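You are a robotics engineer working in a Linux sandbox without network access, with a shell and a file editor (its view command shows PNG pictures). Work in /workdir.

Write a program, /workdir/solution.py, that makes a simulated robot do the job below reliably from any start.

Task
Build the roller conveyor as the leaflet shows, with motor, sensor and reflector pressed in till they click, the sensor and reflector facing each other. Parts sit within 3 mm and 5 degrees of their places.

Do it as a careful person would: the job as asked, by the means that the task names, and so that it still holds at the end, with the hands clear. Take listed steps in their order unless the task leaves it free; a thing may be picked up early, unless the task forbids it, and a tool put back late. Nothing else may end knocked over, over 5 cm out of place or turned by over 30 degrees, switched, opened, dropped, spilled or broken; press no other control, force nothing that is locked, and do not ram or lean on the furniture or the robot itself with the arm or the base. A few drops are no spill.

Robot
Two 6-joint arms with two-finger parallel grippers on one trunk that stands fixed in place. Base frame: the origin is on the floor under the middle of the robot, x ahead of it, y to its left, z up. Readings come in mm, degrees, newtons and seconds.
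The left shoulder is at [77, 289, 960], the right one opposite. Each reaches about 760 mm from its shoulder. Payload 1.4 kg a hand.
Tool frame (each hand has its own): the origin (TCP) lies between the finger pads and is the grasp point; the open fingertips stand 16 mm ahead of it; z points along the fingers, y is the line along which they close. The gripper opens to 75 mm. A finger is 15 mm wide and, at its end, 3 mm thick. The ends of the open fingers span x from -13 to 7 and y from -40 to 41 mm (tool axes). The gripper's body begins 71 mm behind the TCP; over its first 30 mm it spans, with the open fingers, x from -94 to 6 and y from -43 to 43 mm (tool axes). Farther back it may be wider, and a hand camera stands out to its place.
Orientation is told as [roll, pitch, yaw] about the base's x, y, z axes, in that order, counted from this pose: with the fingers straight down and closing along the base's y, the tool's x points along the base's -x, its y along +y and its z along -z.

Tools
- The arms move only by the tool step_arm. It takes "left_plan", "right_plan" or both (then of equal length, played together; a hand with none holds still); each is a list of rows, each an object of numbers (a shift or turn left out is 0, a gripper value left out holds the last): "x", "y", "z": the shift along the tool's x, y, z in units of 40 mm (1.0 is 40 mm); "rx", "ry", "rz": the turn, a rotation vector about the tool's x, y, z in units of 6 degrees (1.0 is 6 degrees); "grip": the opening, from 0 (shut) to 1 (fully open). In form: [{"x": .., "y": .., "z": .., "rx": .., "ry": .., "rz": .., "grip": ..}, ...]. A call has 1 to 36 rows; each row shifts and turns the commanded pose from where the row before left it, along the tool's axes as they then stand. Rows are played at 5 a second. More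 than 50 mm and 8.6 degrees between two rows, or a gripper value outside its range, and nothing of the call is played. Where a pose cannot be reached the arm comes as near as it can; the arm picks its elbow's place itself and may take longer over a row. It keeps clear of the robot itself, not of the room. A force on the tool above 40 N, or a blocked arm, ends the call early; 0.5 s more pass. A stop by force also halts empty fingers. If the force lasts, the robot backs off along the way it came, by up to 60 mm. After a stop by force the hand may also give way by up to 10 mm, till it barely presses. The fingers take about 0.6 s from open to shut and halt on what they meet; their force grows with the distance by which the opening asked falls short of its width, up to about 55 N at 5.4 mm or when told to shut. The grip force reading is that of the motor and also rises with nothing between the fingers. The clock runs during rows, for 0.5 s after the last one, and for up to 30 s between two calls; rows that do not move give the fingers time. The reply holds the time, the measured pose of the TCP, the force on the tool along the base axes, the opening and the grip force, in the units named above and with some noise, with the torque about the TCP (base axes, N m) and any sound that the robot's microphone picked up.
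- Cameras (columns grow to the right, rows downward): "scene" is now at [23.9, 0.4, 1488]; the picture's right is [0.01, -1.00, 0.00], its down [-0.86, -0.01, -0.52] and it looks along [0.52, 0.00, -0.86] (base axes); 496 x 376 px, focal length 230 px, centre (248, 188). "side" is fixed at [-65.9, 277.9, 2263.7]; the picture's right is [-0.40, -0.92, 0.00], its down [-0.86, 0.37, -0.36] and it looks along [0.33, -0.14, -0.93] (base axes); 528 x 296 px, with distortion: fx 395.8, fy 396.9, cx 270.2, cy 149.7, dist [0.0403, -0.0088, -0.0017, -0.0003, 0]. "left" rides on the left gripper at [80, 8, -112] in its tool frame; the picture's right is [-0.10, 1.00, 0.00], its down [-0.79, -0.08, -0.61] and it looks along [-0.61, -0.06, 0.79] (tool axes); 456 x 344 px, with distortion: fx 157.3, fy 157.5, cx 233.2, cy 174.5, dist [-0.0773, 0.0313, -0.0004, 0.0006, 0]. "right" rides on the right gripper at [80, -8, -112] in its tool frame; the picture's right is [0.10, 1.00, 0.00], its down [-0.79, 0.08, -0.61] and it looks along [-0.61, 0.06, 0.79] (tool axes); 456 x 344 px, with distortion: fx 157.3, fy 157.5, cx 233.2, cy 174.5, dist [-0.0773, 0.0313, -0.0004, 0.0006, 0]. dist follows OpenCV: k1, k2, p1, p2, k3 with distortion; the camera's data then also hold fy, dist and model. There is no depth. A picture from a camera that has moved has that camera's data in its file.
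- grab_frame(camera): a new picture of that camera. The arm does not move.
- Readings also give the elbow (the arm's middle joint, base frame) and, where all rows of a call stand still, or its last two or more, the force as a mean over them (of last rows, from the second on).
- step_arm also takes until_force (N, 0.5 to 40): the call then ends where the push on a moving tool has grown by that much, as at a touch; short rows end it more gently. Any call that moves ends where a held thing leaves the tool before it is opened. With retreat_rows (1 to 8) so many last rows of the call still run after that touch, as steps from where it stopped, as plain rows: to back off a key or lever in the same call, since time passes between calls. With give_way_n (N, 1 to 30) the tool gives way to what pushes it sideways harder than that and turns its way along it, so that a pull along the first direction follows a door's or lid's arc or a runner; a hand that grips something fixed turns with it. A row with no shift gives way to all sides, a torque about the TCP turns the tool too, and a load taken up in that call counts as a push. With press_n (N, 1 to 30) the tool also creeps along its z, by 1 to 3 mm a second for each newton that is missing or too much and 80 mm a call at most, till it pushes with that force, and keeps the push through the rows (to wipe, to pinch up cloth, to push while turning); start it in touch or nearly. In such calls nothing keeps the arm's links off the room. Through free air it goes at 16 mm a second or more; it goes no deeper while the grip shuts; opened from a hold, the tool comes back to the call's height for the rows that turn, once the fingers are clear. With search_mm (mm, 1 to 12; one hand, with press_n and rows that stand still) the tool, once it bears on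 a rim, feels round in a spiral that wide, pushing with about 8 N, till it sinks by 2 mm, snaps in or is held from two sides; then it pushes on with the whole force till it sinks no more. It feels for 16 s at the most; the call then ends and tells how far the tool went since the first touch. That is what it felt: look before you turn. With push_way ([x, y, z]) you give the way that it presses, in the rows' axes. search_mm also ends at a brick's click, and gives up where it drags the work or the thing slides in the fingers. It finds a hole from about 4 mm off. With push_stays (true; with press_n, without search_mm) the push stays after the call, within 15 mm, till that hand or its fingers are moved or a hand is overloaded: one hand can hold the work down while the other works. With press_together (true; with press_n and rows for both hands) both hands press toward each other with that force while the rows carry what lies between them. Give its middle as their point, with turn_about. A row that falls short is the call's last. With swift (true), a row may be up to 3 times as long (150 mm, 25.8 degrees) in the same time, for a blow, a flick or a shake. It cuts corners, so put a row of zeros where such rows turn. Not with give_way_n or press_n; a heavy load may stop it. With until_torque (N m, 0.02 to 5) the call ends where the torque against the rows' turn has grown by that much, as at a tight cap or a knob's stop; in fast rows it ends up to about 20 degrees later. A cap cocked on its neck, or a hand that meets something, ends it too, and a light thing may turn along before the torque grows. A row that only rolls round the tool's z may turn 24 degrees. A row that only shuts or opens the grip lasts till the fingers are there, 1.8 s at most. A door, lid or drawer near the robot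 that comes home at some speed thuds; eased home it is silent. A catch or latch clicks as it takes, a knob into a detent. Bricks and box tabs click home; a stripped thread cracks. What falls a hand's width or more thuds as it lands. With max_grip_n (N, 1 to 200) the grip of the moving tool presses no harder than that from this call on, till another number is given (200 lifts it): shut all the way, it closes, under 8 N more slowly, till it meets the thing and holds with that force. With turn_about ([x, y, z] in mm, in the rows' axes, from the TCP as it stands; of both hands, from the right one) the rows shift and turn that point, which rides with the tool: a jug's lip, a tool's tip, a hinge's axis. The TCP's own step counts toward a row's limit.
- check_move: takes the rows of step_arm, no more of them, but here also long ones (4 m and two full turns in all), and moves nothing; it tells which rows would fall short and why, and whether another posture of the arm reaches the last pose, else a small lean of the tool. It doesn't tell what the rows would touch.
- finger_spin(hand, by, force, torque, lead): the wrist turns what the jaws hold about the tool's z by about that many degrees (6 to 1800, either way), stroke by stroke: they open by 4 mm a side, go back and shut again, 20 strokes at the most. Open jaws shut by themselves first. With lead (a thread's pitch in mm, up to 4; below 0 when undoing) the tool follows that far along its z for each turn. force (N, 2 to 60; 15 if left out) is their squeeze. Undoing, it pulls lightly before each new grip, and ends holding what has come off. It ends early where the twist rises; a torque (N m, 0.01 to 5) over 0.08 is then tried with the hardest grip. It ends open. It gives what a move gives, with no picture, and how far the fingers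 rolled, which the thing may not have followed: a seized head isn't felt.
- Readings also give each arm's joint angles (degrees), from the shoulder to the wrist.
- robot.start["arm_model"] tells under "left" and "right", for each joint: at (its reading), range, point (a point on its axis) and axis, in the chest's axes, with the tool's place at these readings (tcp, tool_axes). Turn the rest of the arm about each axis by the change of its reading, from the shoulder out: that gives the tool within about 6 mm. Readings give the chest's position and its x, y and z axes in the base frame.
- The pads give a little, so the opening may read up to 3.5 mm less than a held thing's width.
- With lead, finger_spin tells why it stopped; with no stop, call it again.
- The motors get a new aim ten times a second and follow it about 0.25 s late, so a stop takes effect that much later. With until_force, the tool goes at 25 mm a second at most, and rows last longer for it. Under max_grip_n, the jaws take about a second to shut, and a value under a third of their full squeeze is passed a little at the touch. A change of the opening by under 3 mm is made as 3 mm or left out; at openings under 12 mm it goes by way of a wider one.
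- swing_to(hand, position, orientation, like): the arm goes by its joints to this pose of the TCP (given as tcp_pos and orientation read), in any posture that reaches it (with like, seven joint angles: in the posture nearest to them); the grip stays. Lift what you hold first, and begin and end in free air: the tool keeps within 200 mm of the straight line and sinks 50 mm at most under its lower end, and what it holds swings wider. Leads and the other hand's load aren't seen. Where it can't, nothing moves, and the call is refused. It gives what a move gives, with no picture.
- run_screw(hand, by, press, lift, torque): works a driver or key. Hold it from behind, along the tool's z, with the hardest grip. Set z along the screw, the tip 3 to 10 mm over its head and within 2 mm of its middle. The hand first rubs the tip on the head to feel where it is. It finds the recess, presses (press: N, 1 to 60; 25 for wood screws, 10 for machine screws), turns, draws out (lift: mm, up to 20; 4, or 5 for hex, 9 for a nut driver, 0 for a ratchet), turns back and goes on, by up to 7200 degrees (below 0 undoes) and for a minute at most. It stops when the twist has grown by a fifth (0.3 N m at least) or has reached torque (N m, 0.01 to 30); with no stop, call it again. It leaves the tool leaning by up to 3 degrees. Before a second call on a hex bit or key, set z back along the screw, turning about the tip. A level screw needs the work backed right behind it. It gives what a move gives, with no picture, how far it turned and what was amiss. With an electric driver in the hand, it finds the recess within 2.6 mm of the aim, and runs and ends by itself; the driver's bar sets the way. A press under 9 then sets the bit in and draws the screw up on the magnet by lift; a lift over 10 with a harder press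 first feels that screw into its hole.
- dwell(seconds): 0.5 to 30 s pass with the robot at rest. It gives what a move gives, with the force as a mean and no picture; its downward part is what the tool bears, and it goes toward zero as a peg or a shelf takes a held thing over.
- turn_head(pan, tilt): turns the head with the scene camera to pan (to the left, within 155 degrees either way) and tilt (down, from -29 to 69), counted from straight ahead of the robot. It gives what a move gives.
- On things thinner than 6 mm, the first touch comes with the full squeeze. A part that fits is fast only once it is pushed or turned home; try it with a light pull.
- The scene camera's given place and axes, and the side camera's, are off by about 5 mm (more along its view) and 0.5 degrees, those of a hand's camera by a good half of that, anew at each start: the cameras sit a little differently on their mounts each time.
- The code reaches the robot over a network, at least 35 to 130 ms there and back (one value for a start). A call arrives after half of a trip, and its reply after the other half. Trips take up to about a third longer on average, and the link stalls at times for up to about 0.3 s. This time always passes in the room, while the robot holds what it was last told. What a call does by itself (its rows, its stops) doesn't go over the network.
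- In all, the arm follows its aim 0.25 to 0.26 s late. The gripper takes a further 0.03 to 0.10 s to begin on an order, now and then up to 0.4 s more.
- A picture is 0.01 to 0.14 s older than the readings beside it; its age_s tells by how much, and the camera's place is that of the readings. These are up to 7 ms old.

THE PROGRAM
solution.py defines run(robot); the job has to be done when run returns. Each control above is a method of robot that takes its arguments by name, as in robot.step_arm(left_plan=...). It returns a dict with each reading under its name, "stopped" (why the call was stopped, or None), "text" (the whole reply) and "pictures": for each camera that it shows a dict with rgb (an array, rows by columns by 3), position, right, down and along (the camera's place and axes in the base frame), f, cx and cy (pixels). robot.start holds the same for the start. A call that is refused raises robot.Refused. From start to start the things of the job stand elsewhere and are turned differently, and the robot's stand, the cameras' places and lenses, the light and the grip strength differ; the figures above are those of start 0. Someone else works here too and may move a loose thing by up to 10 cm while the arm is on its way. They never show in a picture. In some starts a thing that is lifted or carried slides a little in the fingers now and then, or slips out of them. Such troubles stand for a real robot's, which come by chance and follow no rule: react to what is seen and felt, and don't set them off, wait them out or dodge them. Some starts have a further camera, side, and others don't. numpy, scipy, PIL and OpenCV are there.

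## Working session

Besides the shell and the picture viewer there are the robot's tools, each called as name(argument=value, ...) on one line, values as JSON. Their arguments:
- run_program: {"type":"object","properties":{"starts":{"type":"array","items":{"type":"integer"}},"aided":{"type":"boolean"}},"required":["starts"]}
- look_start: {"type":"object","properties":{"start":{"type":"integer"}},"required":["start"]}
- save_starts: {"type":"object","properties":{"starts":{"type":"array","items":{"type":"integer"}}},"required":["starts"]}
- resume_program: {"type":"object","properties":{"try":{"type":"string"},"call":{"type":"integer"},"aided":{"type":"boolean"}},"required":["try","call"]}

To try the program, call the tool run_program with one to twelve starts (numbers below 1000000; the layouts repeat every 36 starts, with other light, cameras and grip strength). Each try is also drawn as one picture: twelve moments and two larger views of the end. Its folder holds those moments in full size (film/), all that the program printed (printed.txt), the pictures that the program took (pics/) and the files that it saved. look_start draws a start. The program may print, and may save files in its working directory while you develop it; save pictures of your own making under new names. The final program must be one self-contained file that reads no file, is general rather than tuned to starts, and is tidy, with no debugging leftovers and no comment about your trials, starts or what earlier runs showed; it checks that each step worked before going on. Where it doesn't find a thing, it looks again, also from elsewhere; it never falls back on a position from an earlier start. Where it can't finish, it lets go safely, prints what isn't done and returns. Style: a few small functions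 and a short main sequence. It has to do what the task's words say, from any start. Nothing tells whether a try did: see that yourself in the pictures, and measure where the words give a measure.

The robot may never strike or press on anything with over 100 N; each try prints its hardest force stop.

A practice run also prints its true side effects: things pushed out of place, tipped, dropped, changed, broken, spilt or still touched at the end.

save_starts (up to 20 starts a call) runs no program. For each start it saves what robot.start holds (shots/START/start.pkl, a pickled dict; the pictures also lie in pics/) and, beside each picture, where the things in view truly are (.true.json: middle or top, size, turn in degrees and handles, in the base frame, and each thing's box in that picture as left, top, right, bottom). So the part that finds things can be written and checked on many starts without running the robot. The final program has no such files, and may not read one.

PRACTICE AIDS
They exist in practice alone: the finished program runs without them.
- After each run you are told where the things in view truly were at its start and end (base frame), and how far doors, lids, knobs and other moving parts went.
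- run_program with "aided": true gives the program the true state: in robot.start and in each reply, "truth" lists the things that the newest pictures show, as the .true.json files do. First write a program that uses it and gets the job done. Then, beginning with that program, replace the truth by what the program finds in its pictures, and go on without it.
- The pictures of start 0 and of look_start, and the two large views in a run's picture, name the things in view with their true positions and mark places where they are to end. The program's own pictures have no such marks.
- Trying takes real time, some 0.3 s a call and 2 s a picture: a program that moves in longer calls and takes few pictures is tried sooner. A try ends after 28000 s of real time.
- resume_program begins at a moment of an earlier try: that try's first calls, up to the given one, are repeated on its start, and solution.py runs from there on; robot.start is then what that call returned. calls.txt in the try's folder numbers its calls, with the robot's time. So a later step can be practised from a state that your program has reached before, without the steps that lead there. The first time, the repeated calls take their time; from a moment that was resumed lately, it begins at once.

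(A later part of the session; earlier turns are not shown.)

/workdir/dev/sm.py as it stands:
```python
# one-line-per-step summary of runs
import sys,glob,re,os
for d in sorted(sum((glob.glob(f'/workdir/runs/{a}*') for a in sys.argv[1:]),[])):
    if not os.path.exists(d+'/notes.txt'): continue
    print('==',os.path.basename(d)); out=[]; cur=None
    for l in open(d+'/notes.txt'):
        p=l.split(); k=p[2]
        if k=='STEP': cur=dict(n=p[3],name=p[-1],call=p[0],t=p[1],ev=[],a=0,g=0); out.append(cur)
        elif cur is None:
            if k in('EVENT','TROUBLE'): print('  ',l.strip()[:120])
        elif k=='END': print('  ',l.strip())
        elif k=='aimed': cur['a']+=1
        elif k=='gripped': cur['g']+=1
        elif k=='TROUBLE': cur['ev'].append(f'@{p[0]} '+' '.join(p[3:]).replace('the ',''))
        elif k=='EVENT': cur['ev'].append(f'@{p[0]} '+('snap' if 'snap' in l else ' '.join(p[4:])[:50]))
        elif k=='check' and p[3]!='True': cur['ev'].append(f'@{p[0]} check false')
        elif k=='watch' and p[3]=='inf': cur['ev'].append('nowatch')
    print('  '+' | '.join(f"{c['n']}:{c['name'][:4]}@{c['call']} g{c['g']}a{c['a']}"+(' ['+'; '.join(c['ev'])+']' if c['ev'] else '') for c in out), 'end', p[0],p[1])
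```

run_program(starts=[1,2,4,5,6,7,8,9,10,11,12,14], aided=true)

```text
start 1: the program ran to its end; ended at 1081 s after 488 calls; force stops 0; side effects: none; picture: runs/024_start1/film.png
truly, at the start (base frame, mm): conveyor bed middle [348.0, 99.0, 752.0], turned 172.0 degrees; side frame middle [405.0, 369.0, 775.0], turned -85.0 degrees; guide rail middle [231.0, 402.0, 748.0], turned -79.0 degrees; side frame middle [592.0, 405.0, 775.0], turned 31.0 degrees; guide rail middle [284.0, 374.0, 748.0], turned -93.0 degrees; drive roller middle [296.0, -331.0, 759.0], turned -95.0 degrees; steel roller middle [478.0, -445.0, 751.0], turned -160.0 degrees; steel roller middle [352.0, -71.0, 751.0], turned -100.0 degrees; steel roller middle [191.0, -189.0, 751.0], turned 16.0 degrees; steel roller middle [420.0, -451.0, 751.0], turned -179.0 degrees; end stop middle [597.0, -336.0, 770.0], turned -125.0 degrees; gear motor middle [545.0, -232.0, 754.0], turned 54.0 degrees; light sensor middle [449.0, -193.0, 800.0], turned -104.0 degrees; reflector middle [433.0, -256.0, 800.0], turned -104.0 degrees; roller cradle middle [300.0, -286.0, 746.0], turned -95.0 degrees; post stand middle [440.0, -225.0, 749.0], turned -104.0 degrees
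truly, at the end (base frame, mm): conveyor bed middle [349.0, 100.0, 752.0], turned 173.0 degrees; side frame middle [341.0, 43.0, 786.0], turned -7.0 degrees; guide rail middle [231.0, 402.0, 748.0], turned -79.0 degrees; side frame middle [355.0, 158.0, 786.0], turned 173.0 degrees; guide rail middle [284.0, 374.0, 748.0], turned -93.0 degrees; drive roller middle [427.0, 89.0, 796.0], turned -7.0 degrees; steel roller middle [388.0, 94.0, 796.0], turned -7.0 degrees; steel roller middle [348.0, 99.0, 796.0], turned 173.0 degrees; steel roller middle [191.0, -189.0, 751.0], turned 16.0 degrees; steel roller middle [420.0, -451.0, 751.0], turned -179.0 degrees; end stop middle [597.0, -336.0, 770.0], turned -125.0 degrees; gear motor middle [427.0, 83.0, 768.0], turned 173.0 degrees; light sensor middle [449.0, -193.0, 800.0], turned -104.0 degrees; reflector middle [433.0, -256.0, 800.0], turned -104.0 degrees; conveyor leaflet middle [637.0, 75.0, 873.0], turned -86.0 degrees; post stand middle [440.0, -225.0, 749.0], turned -104.0 degrees
not finished: 6 too many troubles

start 2: the program ran to its end; ended at 276 s after 99 calls; force stops 0; side effects: conv motor is still touched; picture: runs/024_start2/film.png
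truly, at the start (base frame, mm): conveyor bed middle [425.0, 52.0, 752.0], turned -99.0 degrees; side frame middle [446.0, 394.0, 775.0], turned -93.0 degrees; guide rail middle [257.0, 179.0, 748.0], turned 81.0 degrees; side frame middle [603.0, 424.0, 775.0], turned -131.0 degrees; guide rail middle [366.0, 363.0, 748.0], turned -74.0 degrees; drive roller middle [356.0, -333.0, 759.0], turned -100.0 degrees; steel roller middle [349.0, -377.0, 759.0], turned -100.0 degrees; steel roller middle [464.0, -518.0, 751.0], turned 53.0 degrees; steel roller middle [696.0, -230.0, 751.0], turned 82.0 degrees; steel roller middle [248.0, -112.0, 751.0], turned 176.0 degrees; end stop middle [527.0, -410.0, 770.0], turned -93.0 degrees; gear motor middle [517.0, -178.0, 754.0], turned 115.0 degrees; light sensor middle [507.0, -267.0, 800.0], turned -92.0 degrees; reflector middle [504.0, -332.0, 800.0], turned -92.0 degrees; roller cradle middle [364.0, -289.0, 746.0], turned -100.0 degrees; post stand middle [505.0, -299.0, 749.0], turned -92.0 degrees
truly, at the end (base frame, mm): conveyor bed middle [479.0, 66.0, 752.0], turned -97.0 degrees; side frame middle [446.0, 394.0, 775.0], turned -93.0 degrees; guide rail middle [257.0, 179.0, 748.0], turned 81.0 degrees; side frame middle [603.0, 424.0, 775.0], turned -131.0 degrees; guide rail middle [366.0, 363.0, 748.0], turned -74.0 degrees; drive roller middle [356.0, -333.0, 759.0], turned -100.0 degrees; steel roller middle [349.0, -377.0, 759.0], turned -100.0 degrees; steel roller middle [464.0, -518.0, 751.0], turned 53.0 degrees; steel roller middle [696.0, -230.0, 751.0], turned 82.0 degrees; steel roller middle [248.0, -112.0, 751.0], turned 176.0 degrees; end stop middle [527.0, -410.0, 770.0], turned -93.0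 degrees; gear motor middle [445.0, 131.0, 818.0], turned -98.0 degrees; light sensor middle [507.0, -267.0, 800.0], turned -92.0 degrees; reflector middle [504.0, -332.0, 800.0], turned -92.0 degrees; conveyor leaflet middle [720.0, 21.0, 873.0], turned -90.0 degrees; roller cradle middle [364.0, -289.0, 746.0], turned -100.0 degrees
not finished: 0 too many troubles

start 4: the program ran to its end; ended at 255 s after 86 calls; force stops 0; side effects: none; picture: runs/024_start4/film.png
truly, at the start (base frame, mm): conveyor bed middle [512.0, 184.0, 752.0], turned -95.0 degrees; side frame middle [479.0, 522.0, 775.0], turned -91.0 degrees; guide rail middle [334.0, 362.0, 748.0], turned -79.0 degrees; side frame middle [609.0, 537.0, 775.0], turned -93.0 degrees; guide rail middle [533.0, 515.0, 748.0], turned -96.0 degrees; drive roller middle [514.0, -340.0, 751.0], turned 40.0 degrees; steel roller middle [415.0, -234.0, 759.0], turned -90.0 degrees; steel roller middle [415.0, -58.0, 759.0], turned -90.0 degrees; steel roller middle [306.0, -76.0, 751.0], turned -135.0 degrees; steel roller middle [415.0, -146.0, 759.0], turned -90.0 degrees; end stop middle [562.0, -250.0, 770.0], turned -104.0 degrees; gear motor middle [573.0, -26.0, 754.0], turned 61.0 degrees; light sensor middle [560.0, -109.0, 800.0], turned -83.0 degrees; reflector middle [567.0, -174.0, 800.0], turned -83.0 degrees; roller cradle middle [415.0, -145.0, 746.0], turned -90.0 degrees; post stand middle [563.0, -142.0, 749.0], turned -83.0 degrees
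truly, at the end (base frame, mm): conveyor bed middle [512.0, 184.0, 752.0], turned -95.0 degrees; side frame middle [479.0, 522.0, 775.0], turned -91.0 degrees; guide rail middle [334.0, 362.0, 748.0], turned -79.0 degrees; side frame middle [609.0, 537.0, 775.0], turned -93.0 degrees; guide rail middle [533.0, 515.0, 748.0], turned -96.0 degrees; drive roller middle [514.0, -340.0, 751.0], turned 40.0 degrees; steel roller middle [415.0, -234.0, 759.0], turned -90.0 degrees; steel roller middle [415.0, -58.0, 759.0], turned -90.0 degrees; steel roller middle [306.0, -76.0, 751.0], turned -135.0 degrees; steel roller middle [415.0, -146.0, 759.0], turned -90.0 degrees; end stop middle [562.0, -250.0, 770.0], turned -104.0 degrees; gear motor middle [573.0, -26.0, 754.0], turned 61.0 degrees; light sensor middle [560.0, -109.0, 800.0], turned -83.0 degrees; reflector middle [567.0, -174.0, 800.0], turned -83.0 degrees; conveyor leaflet middle [790.0, 153.0, 873.0], turned -81.0 degrees
not finished: -1 not found: end stop

start 5: the program ran to its end; ended at 1372 s after 782 calls; force stops 0; side effects: none; picture: runs/024_start5/film.png
truly, at the start (base frame, mm): conveyor bed middle [372.0, 32.0, 752.0], turned 168.0 degrees; side frame middle [441.0, 319.0, 775.0], turned -88.0 degrees; guide rail middle [355.0, 397.0, 748.0], turned 78.0 degrees; side frame middle [590.0, 417.0, 775.0], turned 67.0 degrees; guide rail middle [275.0, 311.0, 748.0], turned 76.0 degrees; drive roller middle [527.0, -507.0, 751.0], turned -10.0 degrees; steel roller middle [316.0, -452.0, 751.0], turned 119.0 degrees; steel roller middle [497.0, -176.0, 751.0], turned -54.0 degrees; steel roller middle [355.0, -237.0, 759.0], turned -89.0 degrees; steel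 roller middle [250.0, -277.0, 751.0], turned 168.0 degrees; end stop middle [571.0, -407.0, 770.0], turned -81.0 degrees; gear motor middle [648.0, -335.0, 754.0], turned -173.0 degrees; light sensor middle [510.0, -271.0, 800.0], turned -101.0 degrees; reflector middle [496.0, -335.0, 800.0], turned -101.0 degrees; roller cradle middle [355.0, -280.0, 746.0], turned -89.0 degrees; post stand middle [503.0, -303.0, 749.0], turned -101.0 degrees
truly, at the end (base frame, mm): conveyor bed middle [372.0, 32.0, 752.0], turned 168.0 degrees; side frame middle [360.0, -25.0, 786.0], turned -12.0 degrees; guide rail middle [382.0, 76.0, 817.0], turned -12.0 degrees; side frame middle [384.0, 88.0, 786.0], turned 168.0 degrees; guide rail middle [363.0, -13.0, 817.0], turned -12.0 degrees; drive roller middle [450.0, 16.0, 796.0], turned 168.0 degrees; steel roller middle [372.0, 33.0, 796.0], turned 167.0 degrees; steel roller middle [412.0, 25.0, 796.0], turned -12.0 degrees; steel roller middle [294.0, 48.0, 796.0], turned -13.0 degrees; steel roller middle [333.0, 42.0, 796.0], turned 167.0 degrees; end stop middle [268.0, 53.0, 807.0], turned -12.0 degrees; gear motor middle [449.0, 8.0, 768.0], turned 168.0 degrees; light sensor middle [351.0, 125.0, 803.0], turned 167.0 degrees; reflector middle [315.0, -46.0, 803.0], turned 169.0 degrees; roller cradle middle [355.0, -281.0, 746.0], turned -89.0 degrees
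built 122

start 6: the program ran to its end; ended at 897 s after 437 calls; force stops 0; side effects: none; picture: runs/024_start6/film.png
truly, at the start (base frame, mm): conveyor bed middle [377.0, 101.0, 752.0], turned -92.0 degrees; side frame middle [393.0, 442.0, 775.0], turned -96.0 degrees; guide rail middle [259.0, 358.0, 748.0], turned 78.0 degrees; side frame middle [569.0, 455.0, 775.0], turned 27.0 degrees; guide rail middle [192.0, 504.0, 748.0], turned 82.0 degrees; drive roller middle [242.0, -130.0, 751.0], turned -173.0 degrees; steel roller middle [315.0, -284.0, 759.0], turned -90.0 degrees; steel roller middle [202.0, 10.0, 751.0], turned 28.0 degrees; steel roller middle [608.0, -168.0, 751.0], turned -8.0 degrees; steel roller middle [430.0, -406.0, 751.0], turned -93.0 degrees; end stop middle [409.0, -342.0, 770.0], turned -87.0 degrees; gear motor middle [389.0, -116.0, 754.0], turned -56.0 degrees; light sensor middle [465.0, -161.0, 800.0], turned -83.0 degrees; reflector middle [471.0, -225.0, 800.0], turned -83.0 degrees; roller cradle middle [315.0, -195.0, 746.0], turned -90.0 degrees; post stand middle [468.0, -193.0, 749.0], turned -83.0 degrees
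truly, at the end (base frame, mm): conveyor bed middle [377.0, 101.0, 752.0], turned -92.0 degrees; side frame middle [434.0, 98.0, 786.0], turned 88.0 degrees; guide rail middle [259.0, 358.0, 748.0], turned 78.0 degrees; side frame middle [319.0, 102.0, 786.0], turned -92.0 degrees; guide rail middle [192.0, 504.0, 748.0], turned 82.0 degrees; drive roller middle [379.0, 181.0, 796.0], turned -92.0 degrees; steel roller middle [375.0, 101.0, 796.0], turned -92.0 degrees; steel roller middle [202.0, 10.0, 751.0], turned 28.0 degrees; steel roller middle [374.0, 60.0, 796.0], turned -92.0 degrees; steel roller middle [376.0, 141.0, 796.0], turned -92.0 degrees; end stop middle [409.0, -342.0, 770.0], turned -87.0 degrees; gear motor middle [387.0, 180.0, 768.0], turned -92.0 degrees; light sensor middle [465.0, -161.0, 800.0], turned -83.0 degrees; reflector middle [471.0, -225.0, 800.0], turned -83.0 degrees; roller cradle middle [315.0, -196.0, 746.0], turned -90.0 degrees; post stand middle [468.0, -193.0, 749.0], turned -83.0 degrees
not finished: 7 too many troubles

start 7: the program ran to its end; ended at 927 s after 557 calls; force stops 0; side effects: conv motor is still touched; picture: runs/024_start7/film.png
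truly, at the start (base frame, mm): conveyor bed middle [468.0, 194.0, 752.0], turned -2.0 degrees; side frame middle [499.0, 461.0, 775.0], turned -89.0 degrees; guide rail middle [412.0, 429.0, 748.0], turned 88.0 degrees; side frame middle [694.0, 501.0, 775.0], turned -176.0 degrees; guide rail middle [306.0, 535.0, 748.0], turned 100.0 degrees; drive roller middle [329.0, -168.0, 751.0], turned -4.0 degrees; steel roller middle [279.0, -96.0, 751.0], turned -7.0 degrees; steel roller middle [639.0, -360.0, 751.0], turned 25.0 degrees; steel roller middle [530.0, -338.0, 751.0], turned -139.0 degrees; steel roller middle [668.0, -237.0, 751.0], turned -161.0 degrees; end stop middle [544.0, -228.0, 770.0], turned -104.0 degrees; gear motor middle [351.0, 20.0, 754.0], turned 142.0 degrees; light sensor middle [575.0, -79.0, 800.0], turned -112.0 degrees; reflector middle [550.0, -139.0, 800.0], turned -112.0 degrees; roller cradle middle [415.0, -145.0, 746.0], turned -90.0 degrees
truly, at the end (base frame, mm): conveyor bed middle [468.0, 194.0, 752.0], turned -2.0 degrees; side frame middle [499.0, 461.0, 775.0], turned -89.0 degrees; guide rail middle [412.0, 429.0, 748.0], turned 88.0 degrees; side frame middle [694.0, 501.0, 775.0], turned -176.0 degrees; guide rail middle [306.0, 535.0, 748.0], turned 100.0 degrees; drive roller middle [329.0, -168.0, 751.0], turned -4.0 degrees; steel roller middle [279.0, -96.0, 751.0], turned -7.0 degrees; steel roller middle [639.0, -360.0, 751.0], turned 25.0 degrees; steel roller middle [530.0, -338.0, 751.0], turned -139.0 degrees; steel roller middle [668.0, -237.0, 751.0], turned -161.0 degrees; end stop middle [544.0, -228.0, 770.0], turned -104.0 degrees; gear motor middle [391.0, 208.0, 815.0], turned -2.0 degrees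; light sensor middle [575.0, -79.0, 800.0], turned -112.0 degrees; reflector middle [550.0, -139.0, 800.0], turned -112.0 degrees; roller cradle middle [415.0, -145.0, 746.0], turned -90.0 degrees; post stand middle [562.0, -109.0, 749.0], turned -112.0 degrees
not finished: 0 too many troubles

start 8: the program ran to its end; ended at 903 s after 485 calls; force stops 0; side effects: conv rail1 is still touched; picture: runs/024_start8/film.png
truly, at the start (base frame, mm): conveyor bed middle [431.0, 117.0, 752.0], turned 92.0 degrees; side frame middle [452.0, 419.0, 775.0], turned -87.0 degrees; guide rail middle [356.0, 455.0, 748.0], turned -78.0 degrees; side frame middle [529.0, 452.0, 775.0], turned -85.0 degrees; guide rail middle [257.0, 407.0, 748.0], turned 95.0 degrees; drive roller middle [377.0, -215.0, 759.0], turned -79.0 degrees; steel roller middle [373.0, -411.0, 751.0], turned -110.0 degrees; steel roller middle [252.0, -107.0, 751.0], turned 157.0 degrees; steel roller middle [360.0, -128.0, 759.0], turned -79.0 degrees; steel roller middle [588.0, -406.0, 751.0], turned 111.0 degrees; end stop middle [635.0, -282.0, 770.0], turned -80.0 degrees; gear motor middle [270.0, -223.0, 754.0], turned 127.0 degrees; light sensor middle [520.0, -82.0, 800.0], turned -113.0 degrees; reflector middle [494.0, -141.0, 800.0], turned -113.0 degrees; roller cradle middle [368.0, -170.0, 746.0], turned -79.0 degrees; post stand middle [507.0, -111.0, 749.0], turned -113.0 degrees
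truly, at the end (base frame, mm): conveyor bed middle [431.0, 117.0, 752.0], turned 92.0 degrees; side frame middle [489.0, 119.0, 786.0], turned 91.0 degrees; guide rail middle [356.0, 455.0, 748.0], turned -78.0 degrees; side frame middle [373.0, 116.0, 786.0], turned -88.0 degrees; guide rail middle [383.0, 116.0, 868.0], turned -88.0 degrees; drive roller middle [435.0, 38.0, 796.0], turned -88.0 degrees; steel roller middle [432.0, 78.0, 796.0], turned -88.0 degrees; steel roller middle [430.0, 117.0, 796.0], turned 92.0 degrees; steel roller middle [427.0, 197.0, 796.0], turned -89.0 degrees; steel roller middle [429.0, 157.0, 796.0], turned 92.0 degrees; end stop middle [635.0, -282.0, 770.0], turned -80.0 degrees; gear motor middle [425.0, 37.0, 768.0], turned 92.0 degrees; light sensor middle [520.0, -82.0, 800.0], turned -113.0 degrees; reflector middle [494.0, -141.0, 800.0], turned -113.0 degrees; post stand middle [507.0, -111.0, 749.0], turned -113.0 degrees; roller cradle middle [368.0, -170.0, 746.0], turned -79.0 degrees
not finished: 8 too many troubles

start 9: the program ran to its end; ended at 1041 s after 551 calls; force stops 0; side effects: none; picture: runs/024_start9/film.png
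truly, at the start (base frame, mm): conveyor bed middle [405.0, 108.0, 752.0], turned -82.0 degrees; side frame middle [442.0, 400.0, 775.0], turned -73.0 degrees; guide rail middle [292.0, 435.0, 748.0], turned 112.0 degrees; side frame middle [559.0, 485.0, 775.0], turned -80.0 degrees; guide rail middle [197.0, 319.0, 748.0], turned 90.0 degrees; drive roller middle [215.0, -258.0, 751.0], turned 165.0 degrees; steel roller middle [239.0, 10.0, 751.0], turned 5.0 degrees; steel roller middle [345.0, -140.0, 759.0], turned -98.0 degrees; steel roller middle [555.0, -408.0, 751.0], turned 19.0 degrees; steel roller middle [333.0, -227.0, 759.0], turned -98.0 degrees; end stop middle [456.0, -301.0, 770.0], turned -76.0 degrees; gear motor middle [629.0, -187.0, 754.0], turned -68.0 degrees; light sensor middle [489.0, -111.0, 800.0], turned -88.0 degrees; reflector middle [491.0, -176.0, 800.0], turned -88.0 degrees; roller cradle middle [333.0, -226.0, 746.0], turned -98.0 degrees; conveyor leaflet middle [683.0, 101.0, 873.0], turned -84.0 degrees
truly, at the end (base frame, mm): conveyor bed middle [405.0, 108.0, 752.0], turned -82.0 degrees; side frame middle [462.0, 115.0, 786.0], turned 98.0 degrees; guide rail middle [450.0, 113.0, 817.0], turned -82.0 degrees; side frame middle [348.0, 99.0, 786.0], turned -82.0 degrees; guide rail middle [197.0, 319.0, 748.0], turned 90.0 degrees; drive roller middle [394.0, 186.0, 796.0], turned -82.0 degrees; steel roller middle [399.0, 147.0, 796.0], turned 98.0 degrees; steel roller middle [414.0, 27.0, 796.0], turned -82.0 degrees; steel roller middle [404.0, 107.0, 796.0], turned 98.0 degrees; steel roller middle [409.0, 68.0, 796.0], turned -82.0 degrees; end stop middle [456.0, -301.0, 770.0], turned -76.0 degrees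; gear motor middle [402.0, 188.0, 768.0], turned -82.0 degrees; light sensor middle [489.0, -111.0, 800.0], turned -88.0 degrees; reflector middle [491.0, -176.0, 800.0], turned -88.0 degrees; roller cradle middle [332.0, -228.0, 746.0], turned -98.0 degrees
not finished: 9 too many troubles

start 10: the program ran to its end; ended at 1314 s after 682 calls; force stops 0; side effects: none; picture: runs/024_start10/film.png
truly, at the start (base frame, mm): conveyor bed middle [403.0, 130.0, 752.0], turned -9.0 degrees; side frame middle [566.0, 505.0, 775.0], turned 14.0 degrees; guide rail middle [306.0, 374.0, 748.0], turned -78.0 degrees; side frame middle [678.0, 398.0, 775.0], turned 167.0 degrees; guide rail middle [382.0, 431.0, 748.0], turned -96.0 degrees; drive roller middle [368.0, -210.0, 759.0], turned -102.0 degrees; steel roller middle [422.0, -369.0, 751.0], turned -69.0 degrees; steel roller middle [248.0, -68.0, 751.0], turned -4.0 degrees; steel roller middle [386.0, -123.0, 759.0], turned -102.0 degrees; steel roller middle [269.0, -346.0, 751.0], turned -89.0 degrees; end stop middle [619.0, -180.0, 770.0], turned -93.0 degrees; gear motor middle [566.0, -234.0, 754.0], turned -72.0 degrees; light sensor middle [489.0, -98.0, 800.0], turned -84.0 degrees; reflector middle [494.0, -163.0, 800.0], turned -84.0 degrees; roller cradle middle [377.0, -165.0, 746.0], turned -102.0 degrees; post stand middle [491.0, -131.0, 749.0], turned -84.0 degrees
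truly, at the end (base frame, mm): conveyor bed middle [403.0, 130.0, 752.0], turned -9.0 degrees; side frame middle [393.0, 72.0, 786.0], turned -9.0 degrees; guide rail middle [395.0, 84.0, 817.0], turned 170.0 degrees; side frame middle [412.0, 187.0, 786.0], turned 171.0 degrees; guide rail middle [410.0, 175.0, 817.0], turned 171.0 degrees; drive roller middle [324.0, 144.0, 796.0], turned -9.0 degrees; steel roller middle [364.0, 134.0, 796.0], turned -9.0 degrees; steel roller middle [403.0, 130.0, 796.0], turned 171.0 degrees; steel roller middle [442.0, 122.0, 796.0], turned -9.0 degrees; steel roller middle [482.0, 116.0, 796.0], turned -9.0 degrees; end stop middle [507.0, 110.0, 807.0], turned -9.0 degrees; gear motor middle [326.0, 150.0, 768.0], turned -10.0 degrees; light sensor middle [429.0, 37.0, 803.0], turned -10.0 degrees; reflector middle [457.0, 210.0, 803.0], turned -10.0 degrees
built 123

start 11: the program ran to its end; ended at 389 s after 173 calls; force stops 0; side effects: none; picture: runs/024_start11/film.png
truly, at the start (base frame, mm): conveyor bed middle [432.0, 131.0, 752.0], turned -175.0 degrees; side frame middle [443.0, 404.0, 775.0], turned -90.0 degrees; guide rail middle [312.0, 452.0, 748.0], turned 87.0 degrees; side frame middle [631.0, 379.0, 775.0], turned 146.0 degrees; guide rail middle [356.0, 389.0, 748.0], turned -91.0 degrees; drive roller middle [348.0, -280.0, 759.0], turned -95.0 degrees; steel roller middle [502.0, -59.0, 751.0], turned -12.0 degrees; steel roller middle [446.0, -174.0, 751.0], turned 175.0 degrees; steel roller middle [330.0, -457.0, 751.0], turned 36.0 degrees; steel roller middle [387.0, -33.0, 751.0], turned -69.0 degrees; end stop middle [460.0, -397.0, 770.0], turned -113.0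 degrees; gear motor middle [239.0, -211.0, 754.0], turned -76.0 degrees; light sensor middle [531.0, -219.0, 800.0], turned -87.0 degrees; reflector middle [533.0, -284.0, 800.0], turned -87.0 degrees; roller cradle middle [352.0, -235.0, 746.0], turned -95.0 degrees; post stand middle [532.0, -252.0, 749.0], turned -87.0 degrees
truly, at the end (base frame, mm): conveyor bed middle [432.0, 131.0, 752.0], turned -175.0 degrees; side frame middle [437.0, 74.0, 786.0], turned 5.0 degrees; guide rail middle [312.0, 452.0, 748.0], turned 87.0 degrees; side frame middle [631.0, 379.0, 775.0], turned 146.0 degrees; guide rail middle [356.0, 389.0, 748.0], turned -91.0 degrees; drive roller middle [348.0, -280.0, 759.0], turned -95.0 degrees; steel roller middle [502.0, -59.0, 751.0], turned -12.0 degrees; steel roller middle [446.0, -174.0, 751.0], turned 175.0 degrees; steel roller middle [330.0, -457.0, 751.0], turned 36.0 degrees; steel roller middle [387.0, -33.0, 751.0], turned -69.0 degrees; end stop middle [460.0, -397.0, 770.0], turned -113.0 degrees; gear motor middle [513.0, 130.0, 768.0], turned -175.0 degrees; light sensor middle [531.0, -219.0, 800.0], turned -87.0 degrees; reflector middle [533.0, -284.0, 800.0], turned -87.0 degrees; conveyor leaflet middle [710.0, 31.0, 873.0], turned -88.0 degrees; roller cradle middle [352.0, -235.0, 746.0], turned -95.0 degrees
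not finished: 2 too many troubles

start 12: the program ran to its end; ended at 1281 s after 702 calls; force stops 0; side effects: none; picture: runs/024_start12/film.png
truly, at the start (base frame, mm): conveyor bed middle [489.0, 67.0, 752.0], turned -85.0 degrees; side frame middle [501.0, 405.0, 775.0], turned -87.0 degrees; guide rail middle [302.0, 343.0, 748.0], turned 108.0 degrees; side frame middle [631.0, 415.0, 775.0], turned -92.0 degrees; guide rail middle [407.0, 393.0, 748.0], turned -79.0 degrees; drive roller middle [632.0, -390.0, 751.0], turned -80.0 degrees; steel roller middle [325.0, -120.0, 751.0], turned -12.0 degrees; steel roller middle [449.0, -145.0, 759.0], turned -97.0 degrees; steel roller middle [444.0, -188.0, 759.0], turned -97.0 degrees; steel roller middle [356.0, -449.0, 751.0], turned 29.0 degrees; end stop middle [477.0, -387.0, 770.0], turned -106.0 degrees; gear motor middle [669.0, -264.0, 754.0], turned -179.0 degrees; light sensor middle [553.0, -159.0, 800.0], turned -74.0 degrees; reflector middle [571.0, -221.0, 800.0], turned -74.0 degrees; roller cradle middle [438.0, -231.0, 746.0], turned -97.0 degrees; post stand middle [562.0, -190.0, 749.0], turned -74.0 degrees
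truly, at the end (base frame, mm): conveyor bed middle [489.0, 67.0, 752.0], turned -85.0 degrees; side frame middle [546.0, 71.0, 786.0], turned 95.0 degrees; guide rail middle [443.0, 64.0, 817.0], turned 94.0 degrees; side frame middle [432.0, 63.0, 786.0], turned -86.0 degrees; guide rail middle [534.0, 70.0, 817.0], turned 95.0 degrees; drive roller middle [484.0, 146.0, 796.0], turned -86.0 degrees; steel roller middle [487.0, 107.0, 796.0], turned 94.0 degrees; steel roller middle [493.0, 27.0, 796.0], turned -86.0 degrees; steel roller middle [496.0, -13.0, 796.0], turned -86.0 degrees; steel roller middle [490.0, 67.0, 796.0], turned 94.0 degrees; end stop middle [496.0, -39.0, 807.0], turned -86.0 degrees; gear motor middle [491.0, 147.0, 768.0], turned -85.0 degrees; light sensor middle [405.0, 20.0, 803.0], turned -86.0 degrees; reflector middle [580.0, 34.0, 803.0], turned -85.0 degrees
built 107

start 14: the program ran to its end; ended at 189 s after 75 calls; force stops 0; side effects: none; picture: runs/024_start14/film.png
truly, at the start (base frame, mm): conveyor bed middle [515.0, 98.0, 752.0], turned -92.0 degrees; side frame middle [455.0, 451.0, 775.0], turned -108.0 degrees; guide rail middle [359.0, 254.0, 748.0], turned -91.0 degrees; side frame middle [725.0, 411.0, 775.0], turned -17.0 degrees; guide rail middle [296.0, 242.0, 748.0], turned 84.0 degrees; drive roller middle [292.0, -74.0, 751.0], turned 158.0 degrees; steel roller middle [396.0, -413.0, 751.0], turned -56.0 degrees; steel roller middle [327.0, 57.0, 751.0], turned -13.0 degrees; steel roller middle [420.0, -146.0, 759.0], turned -79.0 degrees; steel roller middle [312.0, -194.0, 751.0], turned 24.0 degrees; end stop middle [608.0, -381.0, 770.0], turned -77.0 degrees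; gear motor middle [726.0, -323.0, 754.0], turned -48.0 degrees; light sensor middle [546.0, -202.0, 800.0], turned -90.0 degrees; reflector middle [546.0, -267.0, 800.0], turned -90.0 degrees; roller cradle middle [428.0, -188.0, 746.0], turned -79.0 degrees; post stand middle [546.0, -234.0, 749.0], turned -90.0 degrees
truly, at the end (base frame, mm): conveyor bed middle [515.0, 98.0, 752.0], turned -92.0 degrees; side frame middle [455.0, 451.0, 775.0], turned -108.0 degrees; guide rail middle [359.0, 254.0, 748.0], turned -91.0 degrees; side frame middle [725.0, 411.0, 775.0], turned -17.0 degrees; guide rail middle [296.0, 242.0, 748.0], turned 84.0 degrees; drive roller middle [292.0, -74.0, 751.0], turned 158.0 degrees; steel roller middle [396.0, -413.0, 751.0], turned -56.0 degrees; steel roller middle [327.0, 57.0, 751.0], turned -13.0 degrees; steel roller middle [420.0, -146.0, 759.0], turned -79.0 degrees; steel roller middle [312.0, -194.0, 751.0], turned 24.0 degrees; end stop middle [608.0, -381.0, 770.0], turned -77.0 degrees; gear motor middle [732.0, -316.0, 754.0], turned -62.0 degrees; light sensor middle [546.0, -202.0, 800.0], turned -90.0 degrees; reflector middle [546.0, -267.0, 800.0], turned -90.0 degrees; post stand middle [546.0, -234.0, 749.0], turned -90.0 degrees; conveyor leaflet middle [768.0, -28.0, 873.0], turned -99.0 degrees
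not finished: 0 too many troubles
```

```bash
cd /workdir; cd dev; python sm.py 024 | cut -c1-1100
```

```text
== 024_start1
  0:moto@46 g2a2 [@72 something has been moved; @84 [left hand out of reach, approached as far as the ; @84 left arm was held up; @140 snap] | 1:fram@145 g1a2 | 2:fram@189 g2a1 | 3:roll@257 g1a3 | 4:roll@320 g1a1 | 5:roll@366 g1a1 [@370 something has been moved] | 6:roll@419 g6a0 [@423 no way to grasp steel roller; @449 steel roller is not in fingers as it should be; @467 steel roller is not in fingers as it should be; @488 steel roller is not in fingers as it should be] end 488 1080s
== 024_start10
   682 1313s END motor 0.8,-0.8,-0.3 y179 t0 |  frame -0.0,0.2,-0.1 y0 t0 |  frame -0.8,-1.4,-0.1 y0 t0 | roller -0.2,1.5,-0.5 y0 t15 | roller 0.9,-2.2,-0.5 y0 t15 | roller 0.0,0.0,-0.5 y0 t105 | roller -0.2,-1.8,-0.5 y0 t15 | roller 0.2,-1.5,-0.5 y0 t45 | e rail -0.1,-0.5,-1.1 y0 t0 | e rail -0.7,-0.7,-1.1 y-1 t0 | d stop -0.2,-3.5,-3.0 y0 t0 | sensor 0.2,0.2,-0.3 y-1 t0 | lector 0.8,-0.5,-0.3 y-1 t0
  0:moto@48 g4a1 [@111 [stopped in row 6 (left hand): the held thing left; @111 left arm was held up; @142 snap] | 1:fram@147 g1a4 | 2:fram@215 g1a1 | 3:roll@251 g1a2 [nowatch] | 4:roll@290 g1a2 | 5:roll@330 g1a2 [@336 steel roller is not where it was] | 6:roll@383 g1a2 | 7:roll@424 g2a2 | 8:rail@491 g1a1 | 9:rail@521 g1a1 | 10:stop@555 g1a2 | 11:sens@601 g1a1 [@637 snap] | 12:refl@642 g1a1 [@673 snap] end 682 1313s
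== 024_start11
  0:moto@44 g2a1 [@98 snap] | 1:fram@103 g1a2 | 2:fram@154 g0a0 [@158 something has been moved; @163 something has been moved; @168 something has been moved; @173 something has been moved] end 173 389s
== 024_start12
   702 1281s END motor 0.5,0.5,-0.3 y-180 t0 |  frame 1.0,-0.4,-0.1 y0 t0 |  frame -1.0,0.4,-0.1 y-1 t0 | roller 0.9,1.9,-0.5 y-1 t15 | roller -0.0,1.5,-0.5 y-1 t15 | roller 0.1,1.0,-0.5 y-1 t15 | roller 0.2,0.5,-0.5 y-1 t15 | roller 0.3,0.0,-0.5 y-1 t15 | e rail 0.9,-0.9,-1.1 y0 t0 | e rail -1.0,-0.1,-1.1 y-1 t0 | d stop 0.2,-2.3,-3.0 y-1 t0 | sensor -0.5,0.2,-0.3 y-1 t0 | lector 0.8,-0.2,-0.3 y0 t0
  0:moto@46 g3a1 [@50 motor is not where it was; @129 snap] | 1:fram@134 g1a2 | 2:fram@179 g1a1 | 3:roll@226 g1a1 | 4:roll@271 g1a2 | 5:roll@310 g1a2 | 6:roll@353 g1a1 | 7:roll@386 g2a2 | 8:rail@429 g1a4 | 9:rail@535 g1a1 | 10:stop@572 g1a2 | 11:sens@621 g1a1 [@652 snap] | 12:refl@657 g1a1 [@692 snap] end 702 1281s
== 024_start14
  0:moto@41 g2a0 [@64 [stopped in row 7 (right hand): the held thing lef; @64 right arm was held up; @69 no way to grasp motor; @73 right arm does not reach; @75 no way to grasp motor] end 75 189s
== 024_start2
  0:moto@42 g2a0 [@78 bed is not where it was; @85 bed is not where it was; @92 bed is not where it was; @99 bed is not where it was] end 99 276s
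== 024_start4
   end 86 255s
== 024_start5
   782 1372s END motor -0.3,-1.0,-0.3 y-180 t0 |  frame -0.1,0.7,-0.1 y0 t0 |  frame -0.1,0.2,-0.1 y-0 t0 | roller 0.4,-0.6,-0.5 y-0 t15 | roller -0.6,-1.5,-0.5 y0 t15 | roller 0.2,-1.0,-0.5 y-1 t15 | roller 0.2,-1.7,-0.5 y-1 t15 | roller -0.4,0.6,-0.5 y-1 t15 | e rail -0.6,-0.1,-1.1 y0 t0 | e rail -0.6,0.9,-1.1 y0 t0 | d stop 0.1,1.1,-3.0 y0 t0 | sensor -0.1,1.4,-0.3 y-1 t0 | lector -0.5,0.1,-0.3 y1 t0
  0:moto@48 g3a1 [@124 snap] | 1:fram@129 g1a2 | 2:fram@176 g1a1 | 3:roll@216 g1a2 | 4:roll@254 g1a2 | 5:roll@294 g1a2 | 6:roll@339 g1a3 | 7:roll@410 g1a8 [nowatch] | 8:rail@550 g1a1 | 9:rail@586 g1a1 | 10:stop@621 g1a2 | 11:sens@683 g1a1 [@720 snap] | 12:refl@725 g1a2 [@772 snap] end 782 1372s
== 024_start6
  0:moto@44 g3a1 [@114 snap] | 1:fram@119 g1a2 | 2:fram@173 g1a1 | 3:roll@212 g1a2 | 4:roll@263 g1a2 | 5:roll@306 g1a2 | 6:roll@345 g1a2 [@350 [left hand out of reach, approached as far as the ; @350 left arm was held up; @355 [left hand out of reach, approached as far as the ; @355 left arm was held up; @368 right arm does not reach] | 7:roll@411 g0a0 [@416 [left hand out of reach, approached as far as the ; @416 left arm was held up; @421 [left hand out of reach, approached as far as the ; @421 left arm was held up; @429 [left hand out of reach, approached as far as the ; @429 left arm was held up; @437 [left hand out of reach, approached as far as the ; @437 left arm was held up] end 437 897s
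== 024_start7
  0:moto@49 g3a24 [@202 motor does not go in; @304 motor does not go in; @440 motor does not go in; @557 motor does not go in] end 557 927s
== 024_start8
  0:moto@44 g3a1 [@121 snap] | 1:fram@126 g1a2 | 2:fram@173 g1a1 | 3:roll@211 g1a4 | 4:roll@278 g1a2 | 5:roll@321 g1a3 | 6:roll@387 g1a2 | 7:roll@423 g1a2 | 8:rail@464 g1a0 [@479 no clear way for right arm; @481 no clear way for right arm; @483 no clear way for right arm; @485 no clear way for right arm] end 485 903s
== 024_start9
  0:moto@44 g3a1 [@112 snap] | 1:fram@117 g1a2 | 2:fram@165 g1a1 | 3:roll@209 g1a4 | 4:roll@281 g1a3 [@288 steel roller is not where it was] | 5:roll@354 g1a2 | 6:roll@407 g1a2 | 7:roll@453 g1a2 | 8:rail@490 g1a1 | 9:rail@527 g0a0 [@533 [left hand out of reach, approached as far as the ; @533 left arm was held up; @539 [left hand out of reach, approached as far as the ; @539 left arm was held up; @545 [left hand out of reach, approached as far as the ; @545 left arm was held up; @551 [left hand out of reach, approached as far as the ; @551 left arm was held up] end 551 1041s
```

```bash
cd /workdir; for s in 1 6 9; do grep "out of reach" runs/024_start$s/notes.txt | cut -c1-330 | head -3; done; grep -A14 "^533 " runs/024_start9/trace.txt | cut -c1-150 | head -40; awk '$1>=527 && $1<=533' runs/024_start9/notes.txt | cut -c1-150
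```

```text
84 261s EVENT step_arm [left hand out of reach, approached as far as the arm can: row 4 (row 4: the arm would meet the robot's body; short by 8.0 mm and 0.0 degrees)]
350 686s EVENT step_arm [left hand out of reach, approached as far as the arm can: row 34 (row 34: the arm would meet the robot's body; short by 15.0 mm and 0.0 degrees)]
355 705s EVENT step_arm [left hand out of reach, approached as far as the arm can: row 7 (row 7: the arm would meet the robot's body; short by 6.0 mm and 0.0 degrees)]
416 830s EVENT step_arm [left hand out of reach, approached as far as the arm can: row 33 (row 33: the arm would meet the robot's body; short by 6.0 mm and 0.0 degrees)]
533 979s EVENT step_arm [left hand out of reach, approached as far as the arm can: row 7 (row 7: the arm would meet the robot's body; short by 4.0 mm and 0.0 degrees)]
539 1000s EVENT step_arm [left hand out of reach, approached as far as the arm can: row 5 (row 5: the arm would meet the robot's body; short by 10.0 mm and 0.0 degrees)]
545 1020s EVENT step_arm [left hand out of reach, approached as far as the arm can: row 5 (row 5: the arm would meet the robot's body; short by 6.0 mm and 0.0 degrees)]
533 l 17 q 45.24 24.06 28.33 -19.57 -5.76 14.19 lag 0.77 14.05 4.36 -18.16 0.65 -0.89 bias 0.11 -0.04 0.20 -0.07 -0.13 -0.15 F [1.1, 0.0, 2.0] w 43.7
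[[ 46.   18.8  24.3 -10.5  -5.2  13.2]
 [ 45.4  19.3  24.3 -10.7  -5.6  13.6]
 [ 45.4  19.9  24.9 -11.9  -5.6  13.6]
 [ 44.9  21.   26.  -13.9  -6.3  14.2]
 [ 44.9  22.   27.  -15.9  -6.3  14.3]
 [ 44.8  23.   28.  -18.   -6.4  14.4]
 [ 44.8  24.   29.  -20.   -6.4  14.5]
 [ 45.8  25.5  29.6 -22.   -6.4  14.5]
 [ 45.8  26.9  30.2 -24.   -6.4  14.5]
 [ 45.8  28.3  30.8 -26.1  -6.4  14.5]
 [ 45.9  29.8  31.4 -28.1  -6.4  13.4]
 [ 45.9  31.4  31.8 -30.1  -6.4  13.4]
 [ 45.9  33.2  32.1 -32.1  -5.1  13.4]
 [ 46.   35.   32.3 -34.2  -5.1  13.3]
527 952s view 0.76 617.92 [1.3 -1.4 -0.3 0.0 -0.2 -0.4]
527 952s check True 0.82 213.66 [-0.3 0.2 0.1 -0.2 -0.1 0.3] true [1.3 45.3 65.7] err [-1.6 1.1 1.1]
527 952s STEP 9 guide rail
530 967s refresh guide rail 1.00 0.99 1.40 off [-2.7 3.7 -0.1]
530 967s twins [0.98] [0] [0.98]
530 967s take guide rail 18.77 0 79 44.00
532 977s refresh guide rail 1.00 1.13 3.00 off [-3.0 0.8 0.4]
532 977s twins [1.13] [0] [2.12]
533 979s EVENT step_arm [left hand out of reach, approached as far as the arm can: row 7 (row 7: the arm would meet the robot's body; short by 4.0 mm 
533 979s TROUBLE the left arm was held up
```

```bash
cd /workdir; awk '$1>=104 && $1<=116' runs/024_start10/notes.txt | cut -c1-150;  awk '$1>=108 && $1<=111' runs/024_start10/trace.txt | cut -c1-150; echo; awk '$1>=41' runs/024_start14/notes.txt | cut -c1-150; awk '$1>=61 && $1<=64' runs/024_start14/trace.txt | cut -c1-150
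```

```text
104 278s refresh motor 1.00 1.01 1.23 off [-12.0 5.8 -2.8]
104 278s twins [1.00 0.78 0.65 0.72] [0.88 0.56 0.00 0.68] [14.22 10.04 7.19 5.99]
104 278s refresh side frame 1.00 0.98 1.50 off [-11.6 5.6 -2.9]
106 281s nudge [-3.3 1.6 -0.7] [0.1 0.1 0.1] [0.00 0.26 0.00 0.58 0.59 0.00]
107 281s close 30 0.85 84.39 [0.9 0.4 -1.7 0.0 0.1 0.1]
107 281s close 30 0.82 157.58 [0.3 0.2 -0.7 0.0 0.1 0.1]
109 283s close 0 0.82 98.86 [1.8 -0.7 -0.4 -0.1 0.1 0.6]
109 283s close 0 0.72 259.02 [-0.1 -0.3 1.1 0.0 0.1 0.1]
109 283s twins [1.00 0.61 0.65 0.75] [0.68 0.24 0.00 0.43] [15.91 10.90 7.84 7.17]
110 284s gripped 27.40 28 [1.7 0.5 1.4 0.2 -0.1 -0.1]
111 286s EVENT step_arm [stopped in row 6 (left hand): the held thing left the tool; the commanded pose is now the measured one]
111 286s TROUBLE the left arm was held up
116 294s refresh motor 1.00 1.04 6.78 off [-10.5 4.9 -2.4]
116 294s twins [1.04 0.74 0.67 0.69] [0.88 0.50 0.00 0.64] [1.93 1.24 0.67 1.34]
116 294s refresh side frame 0.93 0.91 2.71 off [-9.9 5.5 -1.5]
116 294s take motor 0.20 0 16 48.00
108 l 7 q 2.49 52.81 -12.18 -40.61 1.00 0.54 lag 0.50 1.71 -0.09 -0.40 -0.62 0.45 bias 0.01 0.17 -0.49 0.27 -0.15 0.04 F [1.8, 0.6, 1.2] w 48.0
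110 l 2 q 2.50 52.81 -12.13 -40.66 1.00 0.64 lag 0.50 1.71 -0.14 -0.35 -0.62 0.34 bias 0.02 0.22 -0.61 0.25 -0.10 0.00 F [-0.4, 0.1, 2.9] w 27.4
111 l 7 q 2.50 48.26 -14.40 -33.45 1.00 0.53 lag 0.02 -1.04 -1.91 0.93 -0.09 0.11 bias 0.02 0.22 -0.61 0.25 -0.10 0.00 F [-1.0, -0.5, -2.8] w 0.0

41 103s STEP 0 motor
44 113s refresh motor 1.00 1.07 13.24 off [9.9 -0.8 2.6]
44 113s twins [1.14 0.91 0.76 0.64] [0.86 0.32 -0.07 -0.33] [2.00 1.23 0.69 0.31]
44 113s take motor 31.24 1 25 75.00
46 126s refresh motor 1.00 0.97 4.85 off [11.2 -5.3 2.4]
46 126s twins [1.01 0.68 0.56 0.55] [0.83 0.36 -0.02 -0.30] [3.84 2.27 1.22 0.57]
48 130s nudge [-2.8 -1.5 -1.9] [-0.0 0.3 -0.1] [0.00 0.00 -0.00 0.90 -0.66 0.00]
49 131s nudge [-2.0 0.7 -3.9] [0.2 0.2 0.1] [0.00 0.70 0.00 0.00 0.00 -0.60]
50 131s close 30 0.78 89.41 [-1.6 -0.7 1.7 0.2 -0.0 0.8]
50 131s close 30 0.78 182.21 [-1.5 -0.5 1.4 -0.0 0.1 0.4]
52 134s nudge [2.8 -1.2 -1.6] [-0.0 -0.3 -0.0] [0.00 -0.00 1.23 -2.23 -0.32 0.00]
53 136s nudge [-4.6 0.2 -2.2] [0.1 0.5 0.1] [0.00 0.00 0.00 1.38 0.00 0.39]
54 138s nudge [-3.6 -0.2 -2.3] [0.1 0.5 -0.1] [0.00 -0.00 -0.00 1.13 -0.30 -0.25]
55 138s close 0 0.67 89.13 [0.2 -0.8 1.1 0.1 0.2 1.6]
55 138s close 0 0.68 283.18 [-1.4 -0.7 1.0 0.2 0.2 1.6]
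55 138s twins [0.56 0.12 0.19 0.24] [0.67 -0.24 0.02 -0.27] [5.08 2.16 1.43 0.54]
56 139s nudge [-5.4 -1.1 -1.3] [0.1 0.5 0.5] [0.00 0.00 0.00 1.56 0.00 1.72]
57 140s nudge [-0.9 -0.1 -2.0] [0.5 0.2 0.2] [0.00 0.34 0.00 0.00 0.00 0.21]
58 142s gripped 60.00 57 [-0.5 -0.4 -1.3 1.3 0.4 0.3]
60 144s nudge [0.0 0.0 1.5] [0.0 0.0 0.0] [0.00 -0.00 -0.77 0.91 0.00 0.00]
61 146s nudge [-3.2 0.0 -5.6] [-0.0 0.2 -0.0] [0.00 1.00 0.00 0.00 0.00 0.26]
62 147s nudge [0.5 -0.0 1.4] [-0.0 -0.2 -0.0] [0.00 -0.23 0.00 0.00 0.00 -0.08]
63 148s gripped 57.40 57 [-2.2 -1.6 -20.7 0.9 0.6 0.2]
64 151s EVENT step_arm [stopped in row 7 (right hand): the held thing left the tool; the commanded pose is now the measured one]
64 151s TROUBLE the right arm was held up
69 158s refresh motor 1.00 1.14 48.75 off [11.8 -3.9 2.1]
69 158s twins [1.14 0.86 0.63 0.63] [0.79 0.29 -0.09 -0.39] [1.93 1.15 0.54 0.24]
69 158s take motor inf 0 0 None
69 158s TROUBLE no way to grasp the motor
71 170s refresh motor 1.00 1.12 5.39 off [11.9 0.7 3.7]
71 170s twins [1.10 0.92 0.68 0.66] [0.87 0.37 -0.03 -0.37] [3.90 2.44 1.19 0.54]
71 170s take motor 39.21 1 25 75.00
73 182s refresh motor 1.00 1.16 8.98 off [18.4 -5.0 2.0]
73 182s twins [1.16 0.82 0.61 0.66] [0.85 0.39 -0.01 -0.35] [5.91 3.64 1.79 0.86]
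73 182s TROUBLE the right arm does not reach
75 189s refresh motor 1.00 1.13 11.29 off [8.5 -0.2 0.8]
75 189s twins [1.13 0.69 0.55 0.57] [0.79 0.27 -0.09 -0.39] [7.82 4.60 2.25 1.03]
75 189s take motor inf 0 0 None
75 189s TROUBLE no way to grasp the motor
61 r 5 q -5.44 80.11 -57.82 -68.69 14.99 4.02 lag -0.03 1.82 -0.66 0.88 0.07 0.65 bias -0.03 0.78 -1.07 1.05 0.02 0.04 F [-1.1, 0.1, 5.0] w 74.9
62 r 2 q -5.44 79.11 -58.69 -68.07 15.02 3.79 lag -0.03 -0.13 -0.20 0.43 -0.01 -0.26 bias -0.03 0.60 -1.07 1.05 0.02 0.09 F [-1.6, 0.1, -0.9] w 75.0
63 r 2 q -5.44 78.46 -58.33 -67.29 15.06 3.71 lag -0.03 0.52 -0.55 -0.35 -0.05 -0.19 bias -0.03 0.91 -1.07 1.05 0.02 0.15 F [-10.5, 1.3, -0.3] w 57.4
64 r 7 q -5.44 72.08 -54.23 -63.51 14.97 3.72 lag -0.54 -0.28 -2.50 1.98 0.12 0.14 bias -0.03 0.91 -1.07 1.05 0.02 0.15 F [-10.4, 1.2, -0.3] w 0.0
```

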